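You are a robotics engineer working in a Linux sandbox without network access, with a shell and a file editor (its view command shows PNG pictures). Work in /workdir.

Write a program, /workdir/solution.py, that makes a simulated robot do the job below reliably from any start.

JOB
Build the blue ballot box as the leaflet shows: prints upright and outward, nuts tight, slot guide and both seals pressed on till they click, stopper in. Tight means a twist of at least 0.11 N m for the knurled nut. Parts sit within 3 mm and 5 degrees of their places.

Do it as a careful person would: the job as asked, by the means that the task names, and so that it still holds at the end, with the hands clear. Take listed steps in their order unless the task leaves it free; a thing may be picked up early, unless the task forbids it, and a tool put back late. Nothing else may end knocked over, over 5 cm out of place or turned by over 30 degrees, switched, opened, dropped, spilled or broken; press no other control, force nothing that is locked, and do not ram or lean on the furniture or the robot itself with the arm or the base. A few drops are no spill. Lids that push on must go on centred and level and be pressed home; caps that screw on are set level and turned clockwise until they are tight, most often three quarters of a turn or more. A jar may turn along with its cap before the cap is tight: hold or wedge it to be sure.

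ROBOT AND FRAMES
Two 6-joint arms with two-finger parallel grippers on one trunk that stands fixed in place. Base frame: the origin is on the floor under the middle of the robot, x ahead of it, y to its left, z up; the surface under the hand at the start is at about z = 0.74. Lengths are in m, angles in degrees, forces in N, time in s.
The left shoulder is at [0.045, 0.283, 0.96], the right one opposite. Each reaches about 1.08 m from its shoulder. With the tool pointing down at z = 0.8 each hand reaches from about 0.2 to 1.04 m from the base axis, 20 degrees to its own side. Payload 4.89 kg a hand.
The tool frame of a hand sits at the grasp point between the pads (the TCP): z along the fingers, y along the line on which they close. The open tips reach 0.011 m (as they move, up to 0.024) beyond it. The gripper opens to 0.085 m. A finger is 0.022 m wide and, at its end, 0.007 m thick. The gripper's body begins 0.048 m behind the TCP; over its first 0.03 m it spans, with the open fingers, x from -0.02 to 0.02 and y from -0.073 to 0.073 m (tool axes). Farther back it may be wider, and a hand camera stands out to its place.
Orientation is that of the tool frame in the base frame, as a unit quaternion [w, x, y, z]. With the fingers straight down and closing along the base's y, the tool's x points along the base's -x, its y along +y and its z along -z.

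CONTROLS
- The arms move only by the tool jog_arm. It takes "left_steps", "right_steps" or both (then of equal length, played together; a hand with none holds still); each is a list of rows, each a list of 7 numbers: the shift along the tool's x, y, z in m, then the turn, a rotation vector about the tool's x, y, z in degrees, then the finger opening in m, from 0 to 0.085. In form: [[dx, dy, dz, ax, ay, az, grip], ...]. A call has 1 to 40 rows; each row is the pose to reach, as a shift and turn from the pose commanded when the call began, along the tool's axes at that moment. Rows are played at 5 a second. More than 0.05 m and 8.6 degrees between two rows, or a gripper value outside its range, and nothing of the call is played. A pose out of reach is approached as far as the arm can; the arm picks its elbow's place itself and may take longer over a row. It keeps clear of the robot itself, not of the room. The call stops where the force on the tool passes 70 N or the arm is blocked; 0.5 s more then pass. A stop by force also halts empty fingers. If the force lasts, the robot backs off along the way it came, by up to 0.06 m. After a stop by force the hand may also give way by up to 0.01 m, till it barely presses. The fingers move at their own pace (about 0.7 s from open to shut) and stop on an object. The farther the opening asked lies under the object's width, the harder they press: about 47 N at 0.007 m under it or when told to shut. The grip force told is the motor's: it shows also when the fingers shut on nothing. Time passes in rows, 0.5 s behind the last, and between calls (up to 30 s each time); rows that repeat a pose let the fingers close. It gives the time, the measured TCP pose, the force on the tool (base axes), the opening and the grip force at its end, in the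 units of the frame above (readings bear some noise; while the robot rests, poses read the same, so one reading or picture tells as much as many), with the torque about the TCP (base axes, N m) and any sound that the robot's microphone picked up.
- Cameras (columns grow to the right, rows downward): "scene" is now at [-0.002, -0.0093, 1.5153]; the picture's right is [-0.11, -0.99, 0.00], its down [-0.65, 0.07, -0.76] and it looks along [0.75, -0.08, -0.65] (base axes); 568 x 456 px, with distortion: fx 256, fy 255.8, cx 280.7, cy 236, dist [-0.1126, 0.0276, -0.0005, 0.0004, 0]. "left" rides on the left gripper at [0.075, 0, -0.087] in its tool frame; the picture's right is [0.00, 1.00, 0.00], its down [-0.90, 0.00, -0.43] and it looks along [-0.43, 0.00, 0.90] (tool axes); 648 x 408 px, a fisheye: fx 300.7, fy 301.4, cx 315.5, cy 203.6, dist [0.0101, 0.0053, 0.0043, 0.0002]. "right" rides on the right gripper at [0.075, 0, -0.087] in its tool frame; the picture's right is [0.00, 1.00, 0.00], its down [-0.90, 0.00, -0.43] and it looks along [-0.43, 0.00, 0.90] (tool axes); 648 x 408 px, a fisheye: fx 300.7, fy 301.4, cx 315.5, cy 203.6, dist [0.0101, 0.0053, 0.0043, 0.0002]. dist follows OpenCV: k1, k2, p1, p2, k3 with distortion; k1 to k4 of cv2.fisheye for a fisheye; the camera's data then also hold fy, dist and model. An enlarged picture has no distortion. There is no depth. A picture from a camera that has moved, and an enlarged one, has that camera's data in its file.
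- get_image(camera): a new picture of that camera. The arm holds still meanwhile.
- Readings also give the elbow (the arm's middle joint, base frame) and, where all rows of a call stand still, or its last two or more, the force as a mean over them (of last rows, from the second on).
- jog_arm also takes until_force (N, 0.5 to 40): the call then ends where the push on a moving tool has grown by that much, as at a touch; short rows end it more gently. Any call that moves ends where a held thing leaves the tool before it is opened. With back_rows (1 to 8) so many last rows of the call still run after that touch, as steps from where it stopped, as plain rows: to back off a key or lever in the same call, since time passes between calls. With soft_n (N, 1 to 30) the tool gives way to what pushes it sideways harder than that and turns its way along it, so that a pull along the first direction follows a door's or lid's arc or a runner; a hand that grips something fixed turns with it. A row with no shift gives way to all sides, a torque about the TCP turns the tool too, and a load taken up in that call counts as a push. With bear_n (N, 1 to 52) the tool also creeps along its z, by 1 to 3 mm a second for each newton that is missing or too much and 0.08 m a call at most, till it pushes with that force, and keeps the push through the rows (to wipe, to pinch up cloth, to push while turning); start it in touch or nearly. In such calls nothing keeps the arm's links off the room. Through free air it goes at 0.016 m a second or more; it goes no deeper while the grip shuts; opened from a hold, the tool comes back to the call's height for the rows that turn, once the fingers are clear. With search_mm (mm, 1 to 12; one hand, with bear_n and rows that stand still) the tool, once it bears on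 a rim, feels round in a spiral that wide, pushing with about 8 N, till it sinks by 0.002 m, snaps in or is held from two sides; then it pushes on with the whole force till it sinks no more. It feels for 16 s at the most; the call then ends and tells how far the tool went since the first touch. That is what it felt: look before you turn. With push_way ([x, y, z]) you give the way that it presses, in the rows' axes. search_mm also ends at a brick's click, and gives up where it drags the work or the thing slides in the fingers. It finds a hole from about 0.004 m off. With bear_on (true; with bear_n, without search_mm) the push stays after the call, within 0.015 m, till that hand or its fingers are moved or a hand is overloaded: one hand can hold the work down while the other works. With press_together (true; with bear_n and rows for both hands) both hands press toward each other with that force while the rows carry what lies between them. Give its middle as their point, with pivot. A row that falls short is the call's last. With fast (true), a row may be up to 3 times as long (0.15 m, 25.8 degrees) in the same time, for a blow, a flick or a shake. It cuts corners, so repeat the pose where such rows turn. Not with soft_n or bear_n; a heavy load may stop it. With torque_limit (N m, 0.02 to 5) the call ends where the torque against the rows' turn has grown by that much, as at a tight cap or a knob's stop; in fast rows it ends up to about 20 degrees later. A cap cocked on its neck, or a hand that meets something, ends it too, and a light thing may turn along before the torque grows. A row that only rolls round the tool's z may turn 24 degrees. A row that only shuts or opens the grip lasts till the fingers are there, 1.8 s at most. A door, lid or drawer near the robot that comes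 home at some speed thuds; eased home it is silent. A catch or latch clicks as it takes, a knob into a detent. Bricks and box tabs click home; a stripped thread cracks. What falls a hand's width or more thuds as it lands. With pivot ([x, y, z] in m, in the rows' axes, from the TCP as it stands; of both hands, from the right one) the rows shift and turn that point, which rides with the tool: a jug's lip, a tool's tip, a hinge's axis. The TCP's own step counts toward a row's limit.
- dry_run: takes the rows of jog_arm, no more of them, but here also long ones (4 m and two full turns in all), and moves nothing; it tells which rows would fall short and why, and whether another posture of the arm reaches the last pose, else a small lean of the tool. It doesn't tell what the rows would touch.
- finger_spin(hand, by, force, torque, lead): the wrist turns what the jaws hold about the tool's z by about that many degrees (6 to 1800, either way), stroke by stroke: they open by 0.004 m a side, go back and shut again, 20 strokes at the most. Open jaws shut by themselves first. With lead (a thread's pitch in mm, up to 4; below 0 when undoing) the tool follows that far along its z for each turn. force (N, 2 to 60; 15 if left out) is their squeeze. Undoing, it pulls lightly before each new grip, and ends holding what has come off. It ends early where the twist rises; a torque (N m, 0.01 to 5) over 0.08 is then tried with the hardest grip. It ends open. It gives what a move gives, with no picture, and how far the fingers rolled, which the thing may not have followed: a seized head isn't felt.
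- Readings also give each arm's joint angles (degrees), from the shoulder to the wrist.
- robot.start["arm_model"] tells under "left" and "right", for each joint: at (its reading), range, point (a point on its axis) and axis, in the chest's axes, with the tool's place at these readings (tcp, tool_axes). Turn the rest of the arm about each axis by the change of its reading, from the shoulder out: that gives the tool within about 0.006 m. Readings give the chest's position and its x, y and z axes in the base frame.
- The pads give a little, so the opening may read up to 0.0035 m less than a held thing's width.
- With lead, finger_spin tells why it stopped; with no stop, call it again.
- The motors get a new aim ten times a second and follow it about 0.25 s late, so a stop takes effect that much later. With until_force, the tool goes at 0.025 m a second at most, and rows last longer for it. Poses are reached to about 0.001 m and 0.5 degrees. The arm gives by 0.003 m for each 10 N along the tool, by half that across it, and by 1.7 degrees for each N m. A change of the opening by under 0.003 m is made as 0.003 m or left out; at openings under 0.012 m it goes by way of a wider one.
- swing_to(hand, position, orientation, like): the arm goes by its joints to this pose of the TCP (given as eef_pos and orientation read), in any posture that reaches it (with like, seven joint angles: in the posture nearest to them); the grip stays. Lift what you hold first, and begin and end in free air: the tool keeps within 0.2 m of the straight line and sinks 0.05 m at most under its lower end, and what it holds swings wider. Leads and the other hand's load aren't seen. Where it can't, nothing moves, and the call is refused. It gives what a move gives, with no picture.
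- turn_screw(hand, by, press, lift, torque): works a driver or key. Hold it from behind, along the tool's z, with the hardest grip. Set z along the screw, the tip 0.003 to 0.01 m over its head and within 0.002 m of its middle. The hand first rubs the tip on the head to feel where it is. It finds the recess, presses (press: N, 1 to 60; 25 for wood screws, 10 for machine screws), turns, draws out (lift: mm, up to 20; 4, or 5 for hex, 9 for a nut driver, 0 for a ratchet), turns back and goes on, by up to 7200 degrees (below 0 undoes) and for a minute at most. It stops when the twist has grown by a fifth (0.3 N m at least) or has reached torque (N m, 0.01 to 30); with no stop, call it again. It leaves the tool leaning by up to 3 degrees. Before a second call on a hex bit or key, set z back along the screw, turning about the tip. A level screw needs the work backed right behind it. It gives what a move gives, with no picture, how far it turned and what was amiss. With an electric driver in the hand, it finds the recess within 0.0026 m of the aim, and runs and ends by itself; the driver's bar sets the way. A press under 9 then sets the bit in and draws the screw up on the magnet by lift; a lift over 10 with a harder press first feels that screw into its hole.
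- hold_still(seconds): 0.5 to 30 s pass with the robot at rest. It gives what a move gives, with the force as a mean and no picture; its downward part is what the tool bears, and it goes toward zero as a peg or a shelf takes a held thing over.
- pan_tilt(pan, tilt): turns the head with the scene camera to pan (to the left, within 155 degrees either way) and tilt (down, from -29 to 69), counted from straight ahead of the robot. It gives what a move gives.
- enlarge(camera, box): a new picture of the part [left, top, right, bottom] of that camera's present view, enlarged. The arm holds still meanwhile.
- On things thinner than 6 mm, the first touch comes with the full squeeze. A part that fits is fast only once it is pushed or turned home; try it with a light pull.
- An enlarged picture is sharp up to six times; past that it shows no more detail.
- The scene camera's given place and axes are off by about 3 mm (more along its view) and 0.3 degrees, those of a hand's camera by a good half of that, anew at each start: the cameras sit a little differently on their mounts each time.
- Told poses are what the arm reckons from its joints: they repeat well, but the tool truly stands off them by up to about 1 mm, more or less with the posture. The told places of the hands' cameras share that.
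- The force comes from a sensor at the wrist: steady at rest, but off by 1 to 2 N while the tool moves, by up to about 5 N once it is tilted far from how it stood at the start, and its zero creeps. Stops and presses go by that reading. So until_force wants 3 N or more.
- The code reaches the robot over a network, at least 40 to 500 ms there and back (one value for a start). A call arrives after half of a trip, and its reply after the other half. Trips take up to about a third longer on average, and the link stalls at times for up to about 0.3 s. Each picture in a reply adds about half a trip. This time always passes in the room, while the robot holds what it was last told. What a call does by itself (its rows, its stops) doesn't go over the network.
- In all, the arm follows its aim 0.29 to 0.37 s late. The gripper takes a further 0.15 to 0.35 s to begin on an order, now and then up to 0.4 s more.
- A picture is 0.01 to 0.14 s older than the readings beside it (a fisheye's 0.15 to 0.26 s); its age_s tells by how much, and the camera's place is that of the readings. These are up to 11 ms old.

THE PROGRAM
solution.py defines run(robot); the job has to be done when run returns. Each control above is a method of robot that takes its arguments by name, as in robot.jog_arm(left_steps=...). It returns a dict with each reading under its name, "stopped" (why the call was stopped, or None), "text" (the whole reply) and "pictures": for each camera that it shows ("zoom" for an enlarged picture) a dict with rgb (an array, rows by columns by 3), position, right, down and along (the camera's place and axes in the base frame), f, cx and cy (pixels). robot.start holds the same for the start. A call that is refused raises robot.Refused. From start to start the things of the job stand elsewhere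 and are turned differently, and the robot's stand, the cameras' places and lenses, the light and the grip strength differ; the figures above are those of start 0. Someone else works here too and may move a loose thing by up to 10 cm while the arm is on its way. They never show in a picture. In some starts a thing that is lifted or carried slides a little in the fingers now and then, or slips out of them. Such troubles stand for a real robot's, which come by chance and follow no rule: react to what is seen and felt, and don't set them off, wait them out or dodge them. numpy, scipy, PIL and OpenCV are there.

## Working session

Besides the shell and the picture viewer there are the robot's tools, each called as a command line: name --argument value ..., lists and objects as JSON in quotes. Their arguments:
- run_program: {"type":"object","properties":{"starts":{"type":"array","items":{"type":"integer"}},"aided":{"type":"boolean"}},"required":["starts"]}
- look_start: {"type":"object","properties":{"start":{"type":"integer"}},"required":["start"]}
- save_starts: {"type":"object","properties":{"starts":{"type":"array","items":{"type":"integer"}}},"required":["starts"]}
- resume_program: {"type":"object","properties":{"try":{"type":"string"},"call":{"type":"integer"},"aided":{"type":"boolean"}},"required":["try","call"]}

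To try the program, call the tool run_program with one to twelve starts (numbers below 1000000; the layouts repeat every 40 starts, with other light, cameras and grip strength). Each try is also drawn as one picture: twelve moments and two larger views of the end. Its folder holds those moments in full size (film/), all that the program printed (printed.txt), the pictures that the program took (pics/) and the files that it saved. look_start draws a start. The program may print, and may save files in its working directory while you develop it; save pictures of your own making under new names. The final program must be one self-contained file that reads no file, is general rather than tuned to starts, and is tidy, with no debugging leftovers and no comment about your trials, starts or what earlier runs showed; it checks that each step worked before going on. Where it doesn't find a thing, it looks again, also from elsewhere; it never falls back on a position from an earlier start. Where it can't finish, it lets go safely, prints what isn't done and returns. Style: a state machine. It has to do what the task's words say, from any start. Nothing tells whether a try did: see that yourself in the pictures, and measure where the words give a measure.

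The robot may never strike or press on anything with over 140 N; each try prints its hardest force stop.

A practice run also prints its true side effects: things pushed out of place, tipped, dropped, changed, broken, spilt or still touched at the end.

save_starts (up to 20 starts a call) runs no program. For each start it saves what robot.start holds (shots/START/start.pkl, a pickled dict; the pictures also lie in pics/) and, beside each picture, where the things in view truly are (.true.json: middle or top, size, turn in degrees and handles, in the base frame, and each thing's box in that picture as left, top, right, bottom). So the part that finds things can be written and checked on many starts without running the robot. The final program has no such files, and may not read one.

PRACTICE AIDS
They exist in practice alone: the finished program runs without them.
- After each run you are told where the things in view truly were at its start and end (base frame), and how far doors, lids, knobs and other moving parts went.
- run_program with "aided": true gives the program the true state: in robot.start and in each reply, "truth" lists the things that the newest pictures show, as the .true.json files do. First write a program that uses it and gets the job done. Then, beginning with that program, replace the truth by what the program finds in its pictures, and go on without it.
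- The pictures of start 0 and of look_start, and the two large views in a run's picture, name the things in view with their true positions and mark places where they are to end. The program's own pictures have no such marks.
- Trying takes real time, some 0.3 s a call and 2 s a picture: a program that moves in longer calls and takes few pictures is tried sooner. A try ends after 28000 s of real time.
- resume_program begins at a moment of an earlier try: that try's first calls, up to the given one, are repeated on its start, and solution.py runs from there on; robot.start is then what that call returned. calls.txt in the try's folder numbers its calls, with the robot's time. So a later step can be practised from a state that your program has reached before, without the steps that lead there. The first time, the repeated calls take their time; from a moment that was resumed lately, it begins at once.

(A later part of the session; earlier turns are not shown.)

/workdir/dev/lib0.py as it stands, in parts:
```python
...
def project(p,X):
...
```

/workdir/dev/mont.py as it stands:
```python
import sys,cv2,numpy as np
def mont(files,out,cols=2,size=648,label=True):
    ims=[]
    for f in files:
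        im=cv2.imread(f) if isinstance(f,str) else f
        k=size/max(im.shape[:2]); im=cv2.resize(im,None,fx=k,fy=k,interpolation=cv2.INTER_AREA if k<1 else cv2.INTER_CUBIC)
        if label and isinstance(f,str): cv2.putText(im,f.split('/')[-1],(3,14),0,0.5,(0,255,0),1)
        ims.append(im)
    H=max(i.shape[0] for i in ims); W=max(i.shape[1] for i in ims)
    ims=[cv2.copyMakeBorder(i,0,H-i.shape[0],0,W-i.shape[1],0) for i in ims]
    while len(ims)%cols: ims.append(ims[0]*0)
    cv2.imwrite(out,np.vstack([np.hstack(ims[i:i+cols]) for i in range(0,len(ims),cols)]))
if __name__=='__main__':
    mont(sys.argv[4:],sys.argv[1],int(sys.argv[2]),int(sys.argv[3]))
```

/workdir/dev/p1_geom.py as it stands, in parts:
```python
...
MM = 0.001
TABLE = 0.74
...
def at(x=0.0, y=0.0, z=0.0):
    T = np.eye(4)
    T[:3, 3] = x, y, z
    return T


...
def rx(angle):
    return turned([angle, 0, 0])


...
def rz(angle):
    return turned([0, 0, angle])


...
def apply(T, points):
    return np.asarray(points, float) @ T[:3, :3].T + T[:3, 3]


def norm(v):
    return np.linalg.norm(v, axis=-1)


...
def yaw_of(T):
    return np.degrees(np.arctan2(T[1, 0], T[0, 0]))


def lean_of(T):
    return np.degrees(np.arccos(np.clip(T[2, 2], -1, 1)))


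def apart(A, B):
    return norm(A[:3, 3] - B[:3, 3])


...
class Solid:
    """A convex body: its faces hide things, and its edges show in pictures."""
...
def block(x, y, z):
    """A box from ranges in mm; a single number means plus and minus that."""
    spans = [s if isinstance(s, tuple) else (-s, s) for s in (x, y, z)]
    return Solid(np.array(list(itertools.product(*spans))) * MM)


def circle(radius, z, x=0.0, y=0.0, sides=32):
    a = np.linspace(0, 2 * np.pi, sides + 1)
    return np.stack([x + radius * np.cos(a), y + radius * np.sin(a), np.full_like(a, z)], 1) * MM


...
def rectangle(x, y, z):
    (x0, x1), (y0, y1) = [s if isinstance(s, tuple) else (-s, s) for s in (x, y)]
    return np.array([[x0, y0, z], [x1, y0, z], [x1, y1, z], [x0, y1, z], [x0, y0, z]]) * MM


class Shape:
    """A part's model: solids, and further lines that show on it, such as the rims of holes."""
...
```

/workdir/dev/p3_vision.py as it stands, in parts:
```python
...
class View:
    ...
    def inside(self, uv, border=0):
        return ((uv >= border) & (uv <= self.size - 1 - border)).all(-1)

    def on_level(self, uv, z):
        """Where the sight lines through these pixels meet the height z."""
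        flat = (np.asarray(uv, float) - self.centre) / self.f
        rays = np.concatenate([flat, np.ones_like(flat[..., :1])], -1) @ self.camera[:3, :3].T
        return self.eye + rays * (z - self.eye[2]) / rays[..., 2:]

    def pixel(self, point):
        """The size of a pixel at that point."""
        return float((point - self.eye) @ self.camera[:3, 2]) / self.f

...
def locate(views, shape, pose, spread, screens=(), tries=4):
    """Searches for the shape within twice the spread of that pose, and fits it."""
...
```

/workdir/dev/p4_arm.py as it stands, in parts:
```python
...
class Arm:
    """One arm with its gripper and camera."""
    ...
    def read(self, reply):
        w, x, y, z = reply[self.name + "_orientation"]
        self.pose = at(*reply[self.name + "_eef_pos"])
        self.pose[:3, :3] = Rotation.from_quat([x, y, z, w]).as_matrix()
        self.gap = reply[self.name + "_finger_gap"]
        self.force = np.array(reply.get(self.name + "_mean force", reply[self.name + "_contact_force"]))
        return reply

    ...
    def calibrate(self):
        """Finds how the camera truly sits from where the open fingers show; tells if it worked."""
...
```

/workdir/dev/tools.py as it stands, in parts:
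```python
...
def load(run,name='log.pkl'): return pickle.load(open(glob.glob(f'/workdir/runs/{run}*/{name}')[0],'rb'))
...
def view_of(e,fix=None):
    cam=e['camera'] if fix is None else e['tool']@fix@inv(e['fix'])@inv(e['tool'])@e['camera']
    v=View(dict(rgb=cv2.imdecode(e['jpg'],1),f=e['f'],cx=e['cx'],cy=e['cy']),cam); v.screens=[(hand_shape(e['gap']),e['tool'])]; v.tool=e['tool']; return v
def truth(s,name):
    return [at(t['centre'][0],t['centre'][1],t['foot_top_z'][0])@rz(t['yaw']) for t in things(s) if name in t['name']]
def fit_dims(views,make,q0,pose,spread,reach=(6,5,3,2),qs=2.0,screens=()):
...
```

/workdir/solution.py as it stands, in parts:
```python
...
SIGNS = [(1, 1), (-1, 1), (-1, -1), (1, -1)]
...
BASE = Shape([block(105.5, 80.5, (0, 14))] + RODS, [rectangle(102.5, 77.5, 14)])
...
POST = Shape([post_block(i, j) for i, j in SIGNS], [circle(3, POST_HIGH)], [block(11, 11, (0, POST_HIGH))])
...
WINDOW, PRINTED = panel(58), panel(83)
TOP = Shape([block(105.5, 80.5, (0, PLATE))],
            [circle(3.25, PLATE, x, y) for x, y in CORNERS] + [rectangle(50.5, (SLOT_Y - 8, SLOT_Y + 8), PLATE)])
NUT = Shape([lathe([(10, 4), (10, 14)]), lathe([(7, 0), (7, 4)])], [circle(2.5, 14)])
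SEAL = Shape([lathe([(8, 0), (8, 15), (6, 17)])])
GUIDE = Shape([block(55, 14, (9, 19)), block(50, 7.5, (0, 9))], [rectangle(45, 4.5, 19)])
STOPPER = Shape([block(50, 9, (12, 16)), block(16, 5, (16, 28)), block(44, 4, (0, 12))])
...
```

View /workdir/tmp/a.png

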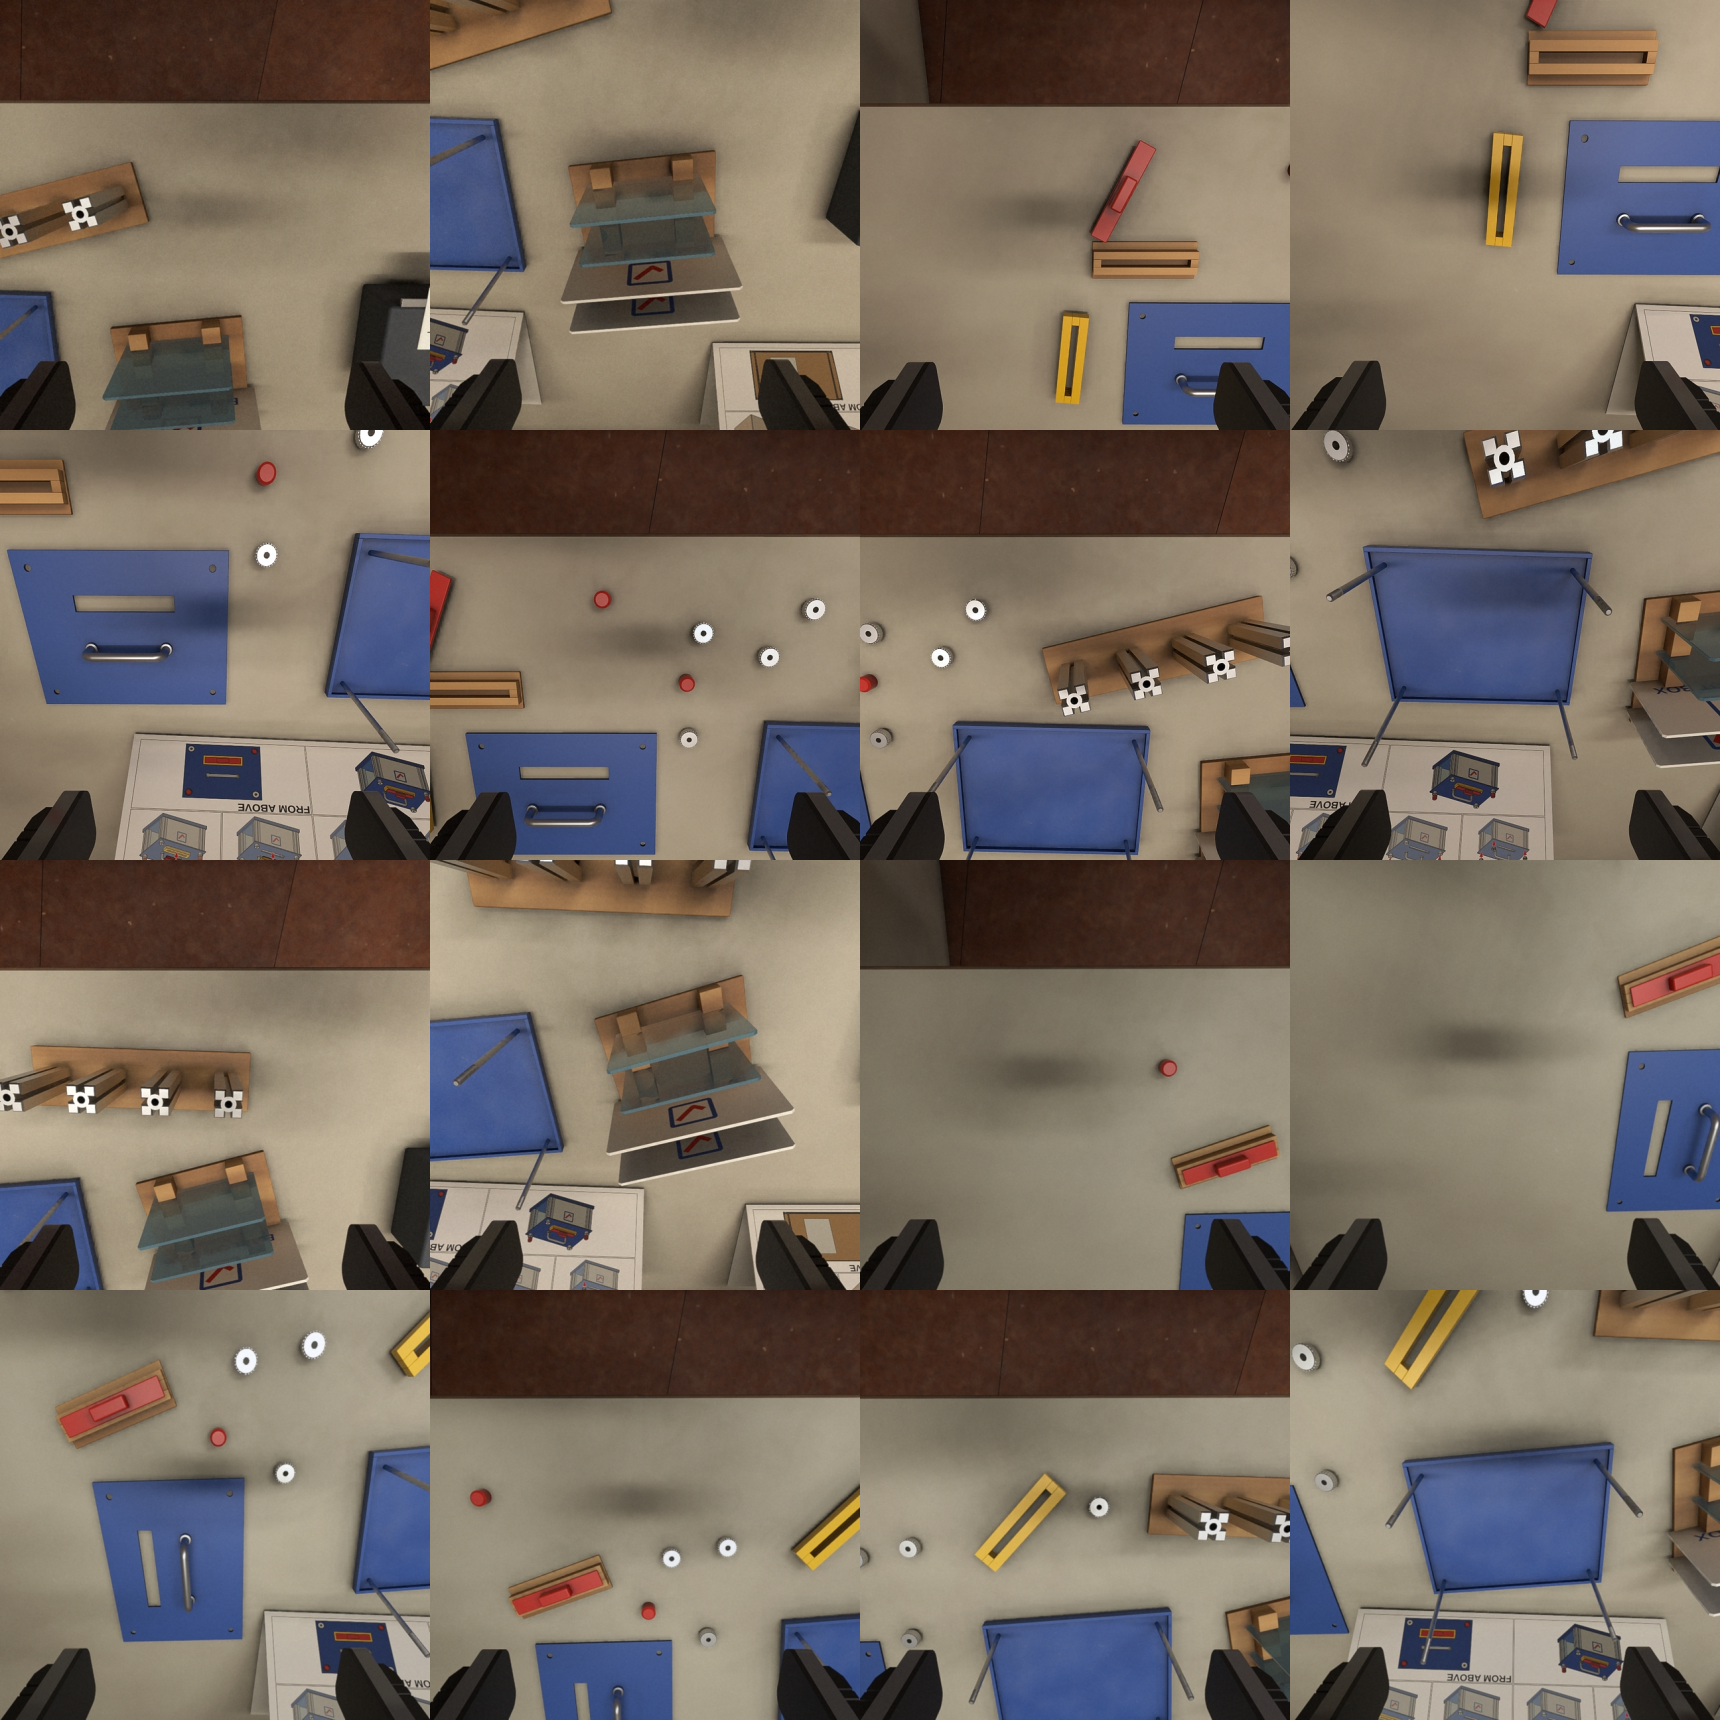

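```bash
cd /workdir && cat > tmp/t10.py <<'E'
exec(open('/workdir/dev/tools.py').read())
from lib0 import project
rows={k:[] for k in('table','blue','yellow','red','wood','teal')}
for s in range(40):
    st=pickle.load(open(f'/workdir/shots/{s}/start.pkl','rb'))
    for h in('left','right'):
        p=st['pictures'][h]; im=cv2.GaussianBlur(p['rgb'].astype(np.float32),(0,0),1)
        def col(P):
            uv=project(p,P); ok=(uv[:,0]>5)&(uv[:,0]<640)&(uv[:,1]>5)&(uv[:,1]<235)
            return np.median(im[uv[ok,1].astype(int),uv[ok,0].astype(int)],0) if ok.sum()>=max(1,len(uv)//8) else None
        y0=st[h+'_eef_pos'][1]
        t=col(np.array([[x,y,.74] for x in np.arange(.62,.8,.01) for y in np.arange(y0-.2,y0+.2,.02)]))
        if t is None: continue
        rows['table'].append(np.r_[np.log(t[0]/t[1]),np.log(t[2]/t[1]),t[1]])
        for k,name,pts in(('blue','top',[[x,y,.004] for x in(-.08,-.07,.07,.08) for y in(-.04,0,.04)]),('yellow','guide',[[x,y,.019] for x in(-.03,0,.03) for y in(-.009,.009)]),('red','seal',[[0,0,.015]]),('wood','post',[[x,y,0] for x in(-.025,.025) for y in(-.018,-.016)]),('teal','window',[[x,0,.07] for x in(-.03,0,.03)])):
            for T in truth(s,name)[:2]:
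                c=col(apply(T,pts))
                if c is not None: c=(c+1)/t; rows[k].append(np.r_[np.log(c[0]/c[1]),np.log(c[2]/c[1]),c[1]])
for k,v in rows.items(): print(k,len(v),'\n',np.percentile(np.array(v),[0,5,25,50,75,95,100],axis=0).T.round(2))
E
python3 tmp/t10.py
```

```text
table 76 
 [[  0.03   0.06   0.09   0.11   0.13   0.16   0.48]
 [ -0.59  -0.21  -0.19  -0.18  -0.16  -0.12  -0.09]
 [ 24.09 135.17 154.92 162.26 172.76 185.96 201.97]]
blue 59 
 [[-0.34 -0.06 -0.01  0.    0.02  0.12  0.51]
 [-0.38 -0.16 -0.04 -0.02 -0.    0.08  0.61]
 [ 0.17  0.6   0.87  0.94  1.    1.12  1.17]]
yellow 49 
 [[-0.09  0.02  0.05  0.08  0.11  0.16  0.17]
 [-1.38 -1.28 -0.92 -0.82 -0.69 -0.59 -0.4 ]
 [ 0.88  0.94  1.08  1.14  1.21  1.3   1.34]]
red 84 
 [[ 0.4   0.51  0.73  0.9   1.04  1.19  1.22]
 [-0.13 -0.09 -0.06 -0.03  0.02  0.05  0.06]
 [ 0.27  0.29  0.38  0.45  0.53  0.67  0.74]]
wood 133 
 [[ 0.    0.11  0.15  0.22  0.24  0.26  0.27]
 [-0.39 -0.33 -0.3  -0.25 -0.17 -0.11 -0.01]
 [ 0.44  0.55  0.62  0.68  0.76  0.88  0.94]]
teal 9 
 [[-0.38 -0.36 -0.3  -0.24 -0.1  -0.08 -0.07]
 [ 0.04  0.05  0.07  0.13  0.15  0.17  0.18]
 [ 0.39  0.4   0.53  0.56  0.69  0.97  1.01]]
```

```bash
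cd /workdir && git init -q 2>/dev/null; mv dev/p4_arm.py dev/p5_arm.py && cat > dev/p4_find.py <<'E'

# ---------------------------------------------------------------- finding things

MAP_CORNER, MAP_SIZE = np.array([0.54, -0.85]), (580, 1250)
TINTS = {"blue": ((-2.0, 0.45), (-0.1, 3.0)), "yellow": ((-0.15, -4.0), (0.35, -0.52)),
         "red": ((0.42, -0.35), (3.0, 0.6)), "wood": ((0.1, -0.52), (0.42, -0.12)),
         "teal": ((-0.8, 0.0), (-0.13, 0.42))}
RESTING = np.array([2 * MM, 2 * MM, 0.4 * MM, 0.15, 0.15, 1.5])
RACK_SLOTS = [at(0, y * MM, 8 * MM) for y in (-54, -18, 18, 54)]
RACK_PANELS = ["window", "window", "printed", "printed"]
SHAPES = {"base": BASE, "post": POST, "window": WINDOW, "printed": PRINTED, "top": TOP, "nut": NUT, "seal": SEAL,
          "guide": GUIDE, "stopper": STOPPER, "holder": HOLDER, "rack": RACK, "stand": STAND}


def from_above(view, image, height):
    """The image as a map of the level that high over the table, at 1 mm a pixel."""
    middle = view.on_level(view.centre, TABLE + height)
    square = middle + 0.05 * np.array([(i, j, 0) for i, j in SIGNS])
    cells = (square[:, :2] - MAP_CORNER) / MM
    warp = cv2.getPerspectiveTransform(np.float32(view.project(square)), np.float32(cells))
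    return cv2.warpPerspective(np.float32(image), warp, MAP_SIZE)


def tinted(view, name):
    """Where the picture has that tint against the table's, and where it is bright enough to tell."""
    logs = np.log(view.smooth + 2)
    ratios, light = logs[..., ::2] - logs[..., 1:2], view.smooth.max(2)
    plain = (norm(ratios - [0.11, -0.18]) < 0.15) & (light > 60)
    if not plain.any():
        return plain, plain
    ratios -= np.median(ratios[plain], 0)
    clear = light > (0.42 if name == "red" else 0.3) * np.median(light[plain])
    return clear & (ratios > TINTS[name][0]).all(2) & (ratios < TINTS[name][1]).all(2), clear


def patches(views, name, height, lengths, widths):
    """Table poses, x along their length, of the patches that have that tint and size (mm)."""
    votes = sum(from_above(view, np.dstack(tinted(view, name)), height) for view in views)
    mask = cv2.morphologyEx(np.uint8(votes[..., 0] > 0.4 * votes[..., 1] + 0.05), cv2.MORPH_OPEN, np.ones((3, 3)))
    poses = []
    for contour in cv2.findContours(mask, cv2.RETR_EXTERNAL, cv2.CHAIN_APPROX_SIMPLE)[0]:
        middle, size, angle = cv2.minAreaRect(contour)
        if lengths[0] < max(size) < lengths[1] and widths[0] < min(size) < widths[1]:
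            poses.append(at(*(MAP_CORNER + np.multiply(middle, MM)), TABLE) @ rz(angle + 90 * (size[1] > size[0])))
    return poses


def bores(views, height):
    """Places of small dark holes with a brighter ring all round, that high over the table."""
    darkness = np.zeros(MAP_SIZE[::-1], np.float32)
    ring = np.zeros((11, 11), np.uint8)
    cv2.circle(ring, (5, 5), 5, 1)
    for view in views:
        grey = from_above(view, view.smooth.mean(2), height)
        hole = cv2.blur(grey, (3, 3))
        darkness = np.maximum(darkness, (cv2.erode(grey, ring) - hole) / (cv2.dilate(grey, ring) + 20))
    peaks = (darkness > 0.22) & (darkness == cv2.dilate(darkness, np.ones((15, 15))))
    return [at(*(MAP_CORNER + cell[::-1] * MM), TABLE) for cell in np.argwhere(peaks)]


def facing(views, shape, pose, count=2):
    """The views that show most of the shape, the best first."""
    def merit(view):
        uv = view.project(apply(pose, shape.corners))
        return view.inside(uv, 10).mean() - 0.3 * norm(uv.mean(0) - view.centre) / view.size[0]
    ranked = sorted(views, key=merit, reverse=True)[:count]
    return ranked[:1] + [view for view in ranked[1:] if merit(view) > 0.6]


def best_fit(views, shape, guesses, screens=()):
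    """The best of the fits from these pairs of pose and spread, with its share."""
    return max((locate(facing(views, shape, pose), shape, pose, spread, screens) for pose, spread in guesses),
               key=lambda fit: fit[1])


def stopper_guesses(T):
    standing = [(T @ at(z=z * MM), RESTING * [1, 1.5, 1.5, 20, 1, 1]) for z in (0, 7)]
    lying = [(T @ at(z=9 * MM) @ rx(s * 90) @ at(z=-14 * MM), RESTING * [1, 0.4, 7, 30, 10, 0.1]) for s in (-1, 1)]
    return standing + lying


def candidates(kind, views):
    """For each place where such a thing may be, the poses and spreads worth fitting."""
    if kind in ("base", "top"):
        return [[(T @ rz(turn), RESTING) for turn in (0, 180)[:1 + (kind == "top")]]
                for T in patches(views, "blue", 8 * MM, (190, 250), (140, 195))]
    if kind == "guide":
        return [[(T, RESTING)] for T in patches(views, "yellow", 16 * MM, (90, 130), (15, 45))]
    if kind == "stopper":
        return [stopper_guesses(T) for T in patches(views, "red", 16 * MM, (75, 125), (8, 45))]
    if kind == "seal":
        return [[(T, RESTING)] for T in patches(views, "red", 12 * MM, (10, 30), (9, 24))]
    if kind == "stand":
        return [[(T, RESTING * [2, 2, 1, 1, 1, 2])] for T in patches(views, "wood", 10 * MM, (95, 140), (22, 58))]
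    if kind == "nut":
        return [[(T, RESTING * [0.5, 0.5, 1, 1, 1, 0.01])] for T in bores(views, 14 * MM)]
    if kind == "post":
        return [[(T @ at(z=10 * MM), RESTING * [0.5, 0.5, 1, 2, 2, 15])] for T in bores(views, 120 * MM)]
    return [[(T @ rz(turn) @ at(y=36 * MM), RESTING * [8, 8, 1, 1, 1, 5]) for turn in (0, 180)]
            for T in patches(views, "teal", 70 * MM, (90, 170), (25, 140))]


FULL_RACK = Shape(RACK.solids + [Solid(apply(slot, SHAPES[kind].points)) for slot, kind in zip(RACK_SLOTS, RACK_PANELS)])


def find(kind, views, screens=()):
    """The poses of all such things in the views, each with the share of its edges seen, the best first."""
    shape = FULL_RACK if kind == "rack" else SHAPES[kind]
    fits = sorted((best_fit(views, shape, guesses, screens) for guesses in candidates(kind, views)),
                  key=lambda fit: -fit[1])
    return [fit for k, fit in enumerate(fits) if all(apart(fit[0], other[0]) > 12 * MM for other in fits[:k])]
E
cat > tmp/t11.py <<'E'
exec(open('/workdir/dev/tools.py').read())
class Rb: pass
for s in (0,7,24,36):
    L=load(f'009_start{s}'); Rb.start=pickle.load(open(f'/workdir/shots/{s}/start.pkl','rb')); fix={}
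    for e in L[:2]:
        a=Arm(Rb,e['hand']); a.pose=e['tool']; a.view=lambda p,e=e: view_of(e); a.calibrate(); fix[e['hand']]=a.mount_error
    V=[view_of(e,fix[e['hand']]) for e in L if e['name']=='survey']
    for kind in('base','top','guide','stopper','seal','stand','nut','post','rack'):
        t=time.time(); F=find(kind,V); print(s,kind,'%.1fs'%(time.time()-t),' | '.join('%.3f %.3f %.3f %.0f %.0f: %.2f'%(*T[:3,3],yaw_of(T),lean_of(T),sh) for T,sh in F[:7]),len(F))
E
python3 tmp/t11.py
```

```text
0 base 1.2s 0.918 -0.116 0.740 97 0: 0.87 | 0.964 -0.367 0.740 89 0: 0.42 2
0 top 1.3s 0.971 -0.367 0.740 89 0: 0.90 | 0.922 -0.117 0.740 97 0: 0.57 2
0 guide 0.7s 0.798 -0.396 0.740 13 0: 0.79 1
0 stopper 1.6s 0.945 -0.511 0.740 1 1: 0.73 | 0.631 0.316 0.740 90 1: 0.60 2
0 seal 2.2s 0.723 -0.271 0.740 90 0: 0.94 | 0.846 -0.534 0.740 162 0: 0.91 | 0.608 -0.660 0.740 68 0: 0.64 | 0.606 -0.032 0.740 90 0: 0.57 | 0.594 -0.621 0.740 143 0: 0.56 | 0.571 -0.173 0.740 8 0: 0.56 | 0.608 -0.674 0.740 90 0: 0.51 22
0 stand 0.7s 0.786 -0.497 0.740 90 0: 0.76 1
0 nut 1.1s 0.775 -0.302 0.740 -0 0: 0.63 | 0.838 -0.273 0.740 0 0: 0.60 | 0.719 0.287 0.740 -0 0: 0.54 | 0.660 -0.529 0.740 0 0: 0.54 | 0.767 -0.020 0.740 -0 0: 0.51 | 0.762 0.065 0.740 -0 0: 0.47 | 0.734 0.215 0.740 -0 0: 0.45 11
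0 post 5.5s 0.698 0.254 0.750 11 0: 0.89 | 0.729 0.089 0.750 11 0: 0.82 | 0.719 0.145 0.750 11 0: 0.78 | 0.708 0.200 0.750 11 0: 0.76 | 0.652 -0.483 0.750 0 1: 0.53 | 0.652 -0.551 0.750 -0 1: 0.47 | 0.857 -0.219 0.750 -40 0: 0.42 21
0 rack 2.0s 0.918 0.167 0.740 -83 0: 0.98 1
7 base 1.0s 0.892 -0.092 0.740 95 0: 0.88 | 0.948 -0.404 0.740 1 0: 0.37 2
7 top 1.1s 0.954 -0.407 0.740 1 0: 0.79 | 0.896 -0.094 0.740 -86 0: 0.56 2
7 guide 0.6s 0.707 -0.156 0.740 137 0: 0.94 1
7 stopper 1.3s 0.781 -0.454 0.747 110 5: 0.88 1
7 seal 1.3s 0.681 -0.526 0.740 90 0: 0.95 | 0.806 -0.357 0.740 180 0: 0.89 | 0.563 -0.024 0.740 148 0: 0.58 | 0.572 -0.238 0.740 90 0: 0.51 | 0.554 0.001 0.740 151 0: 0.49 | 0.575 0.063 0.740 90 0: 0.43 | 0.569 -0.442 0.740 90 0: 0.42 8
7 stand 1.0s 0.779 -0.458 0.740 110 0: 0.70 | 0.573 -0.164 0.740 90 0: 0.40 | 0.572 0.038 0.740 90 0: 0.39 3
7 nut 1.2s 0.690 -0.075 0.740 -0 0: 0.65 | 0.733 -0.274 0.740 0 0: 0.61 | 0.840 -0.288 0.740 0 0: 0.60 | 0.715 0.100 0.740 0 0: 0.52 | 0.744 -0.332 0.740 0 0: 0.52 | 0.857 -0.338 0.740 0 0: 0.48 | 0.709 -0.053 0.740 0 0: 0.46 13
7 post 6.0s 0.695 0.116 0.750 -2 0: 0.81 | 0.696 0.172 0.750 -2 0: 0.78 | 0.693 0.060 0.750 -2 0: 0.66 | 0.690 0.005 0.750 -5 0: 0.61 | 0.715 -0.339 0.750 29 0: 0.43 | 0.674 -0.081 0.750 -3 0: 0.42 | 0.706 -0.297 0.750 37 0: 0.41 23
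7 rack 3.4s 0.864 0.163 0.740 -75 0: 0.97 1
24 base 1.3s 0.855 -0.129 0.740 88 0: 0.92 | 0.861 -0.453 0.740 90 0: 0.46 2
24 top 1.8s 0.866 -0.455 0.740 -90 0: 0.86 | 0.855 -0.129 0.740 -92 0: 0.60 2
24 guide 0.7s 0.851 -0.624 0.740 174 0: 0.98 1
24 stopper 1.5s 0.668 -0.574 0.740 153 3: 0.88 | 0.580 -0.253 0.747 94 3: 0.47 2
24 seal 1.1s 0.646 -0.403 0.740 135 0: 0.89 | 0.728 -0.318 0.740 90 0: 0.84 | 0.553 0.082 0.740 14 0: 0.50 | 0.571 0.049 0.740 180 0: 0.37 | 0.548 -0.190 0.740 86 0: 0.37 | 1.082 -0.160 0.740 41 0: 0.30 6
24 stand 1.2s 1.082 0.330 0.740 90 0: 0.73 | 0.736 -0.544 0.740 90 0: 0.61 | 0.571 0.296 0.740 88 0: 0.40 | 0.572 -0.187 0.740 90 0: 0.38 4
24 nut 1.1s 0.790 -0.314 0.740 0 0: 0.62 | 0.702 -0.236 0.740 0 0: 0.61 | 0.655 -0.197 0.740 -0 0: 0.56 | 0.678 -0.304 0.740 -0 0: 0.52 | 0.728 -0.029 0.740 -0 0: 0.52 | 0.710 0.046 0.740 0 0: 0.47 | 0.745 -0.101 0.740 -0 0: 0.47 12
24 post 4.9s 0.676 0.062 0.750 13 0: 0.84 | 0.703 -0.047 0.750 13 0: 0.84 | 0.716 -0.102 0.750 13 0: 0.80 | 0.690 0.008 0.750 16 0: 0.71 | 0.667 -0.319 0.750 -36 0: 0.40 | 0.684 -0.270 0.750 -33 0: 0.37 | 0.650 -0.241 0.750 -10 0: 0.35 20
24 rack 1.9s 0.887 0.125 0.740 -84 0: 0.96 1
36 base 1.3s 0.781 -0.109 0.740 90 0: 0.94 | 0.883 -0.356 0.740 93 0: 0.32 2
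36 top 1.7s 0.887 -0.356 0.740 -87 0: 0.84 | 0.784 -0.109 0.740 90 0: 0.59 2
36 guide 0.8s 0.731 -0.386 0.740 86 0: 0.82 1
36 stopper 1.0s 0.716 -0.617 0.749 97 89: 0.72 1
36 seal 1.5s 0.664 -0.507 0.740 90 0: 0.96 | 0.852 -0.541 0.740 90 0: 0.91 | 0.550 -0.393 0.740 166 0: 0.56 | 0.575 0.060 0.740 180 0: 0.49 | 0.566 -0.383 0.740 70 0: 0.44 | 0.552 -0.002 0.740 -180 0: 0.42 | 0.571 -0.193 0.740 149 0: 0.40 10
36 stand 0.9s 0.736 -0.539 0.740 100 0: 0.61 | 0.573 0.294 0.740 90 0: 0.51 2
36 nut 1.7s 0.909 -0.173 0.740 -0 0: 0.70 | 0.650 -0.573 0.740 -0 0: 0.68 | 0.673 -0.285 0.740 0 0: 0.63 | 0.778 0.310 0.740 -0 0: 0.57 | 0.667 -0.199 0.740 -0 0: 0.56 | 0.750 0.253 0.740 0 0: 0.50 | 0.782 0.232 0.740 -0 0: 0.50 14
36 post 4.4s 0.739 0.269 0.750 5 0: 0.88 | 0.753 0.102 0.750 4 0: 0.81 | 0.744 0.214 0.750 5 0: 0.80 | 0.749 0.158 0.750 4 0: 0.79 | 0.663 -0.305 0.750 -14 0: 0.45 | 0.646 -0.585 0.750 -10 0: 0.42 | 0.868 -0.228 0.750 -40 0: 0.40 17
36 rack 1.8s 0.890 0.138 0.740 -87 0: 0.94 1
```

```bash
cd /workdir && cat >> dev/tools.py <<'E'
class Rb: pass
def fixes(L,s):
    Rb.start=pickle.load(open(f'/workdir/shots/{s%40}/start.pkl','rb')); fix={}
    for e in L[:2]:
        a=Arm(Rb,e['hand']); a.pose=e['tool']; a.view=lambda p,e=e: view_of(e); a.calibrate(); fix[e['hand']]=a.mount_error
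    return fix
E
cat > tmp/t8.py <<'E'
exec(open('/workdir/dev/tools.py').read())
ims=[]
for s,T in((0,at(.786,-.497,.74)@rz(90)),(24,at(.736,-.544,.74)@rz(90))):
    L=load(f'009_start{s}'); fix=fixes(L,s); V=[view_of(e,fix[e['hand']]) for e in L if e['name']=='survey']
    ims+=fit_dims(facing(V,STAND,T,3),lambda x,y,h,a,b,z,c,d:Shape([block(x,y,(0,h)),block(a,b,(h,z))],[rectangle(c,d,z)]),dict(x=58,y=20,h=6,a=54,b=12,z=20,c=46,d=4.5),T,[.003,.003,.0003,.1,.1,2],qs=3,reach=(7,5,3,2))[:2]
mont(ims,'/workdir/tmp/a.png',4,400)
E
python3 tmp/t8.py
```

```text
{'x': 55.51, 'y': 19.96, 'h': 4.87, 'a': 53.96, 'b': 12.07, 'z': 16.7, 'c': 46.01, 'd': 4.22} 0.7881 -0.4974 0.7397 yaw 90.02 lean 0.03 shares [0.96, 0.96, 0.91] [[0.06, 0.01, 0.02], [-0.12, 0.06, -0.07], [0.19, -0.1, -0.02]]
{'x': 53.89, 'y': 20.17, 'h': 5.94, 'a': 53.76, 'b': 11.97, 'z': 17.34, 'c': 46.04, 'd': 4.32} 0.7374 -0.5466 0.7400 yaw 89.91 lean 0.03 shares [0.96, 0.91] [[0.08, -0.07, 0.0], [0.04, -0.0, 0.0]]
```

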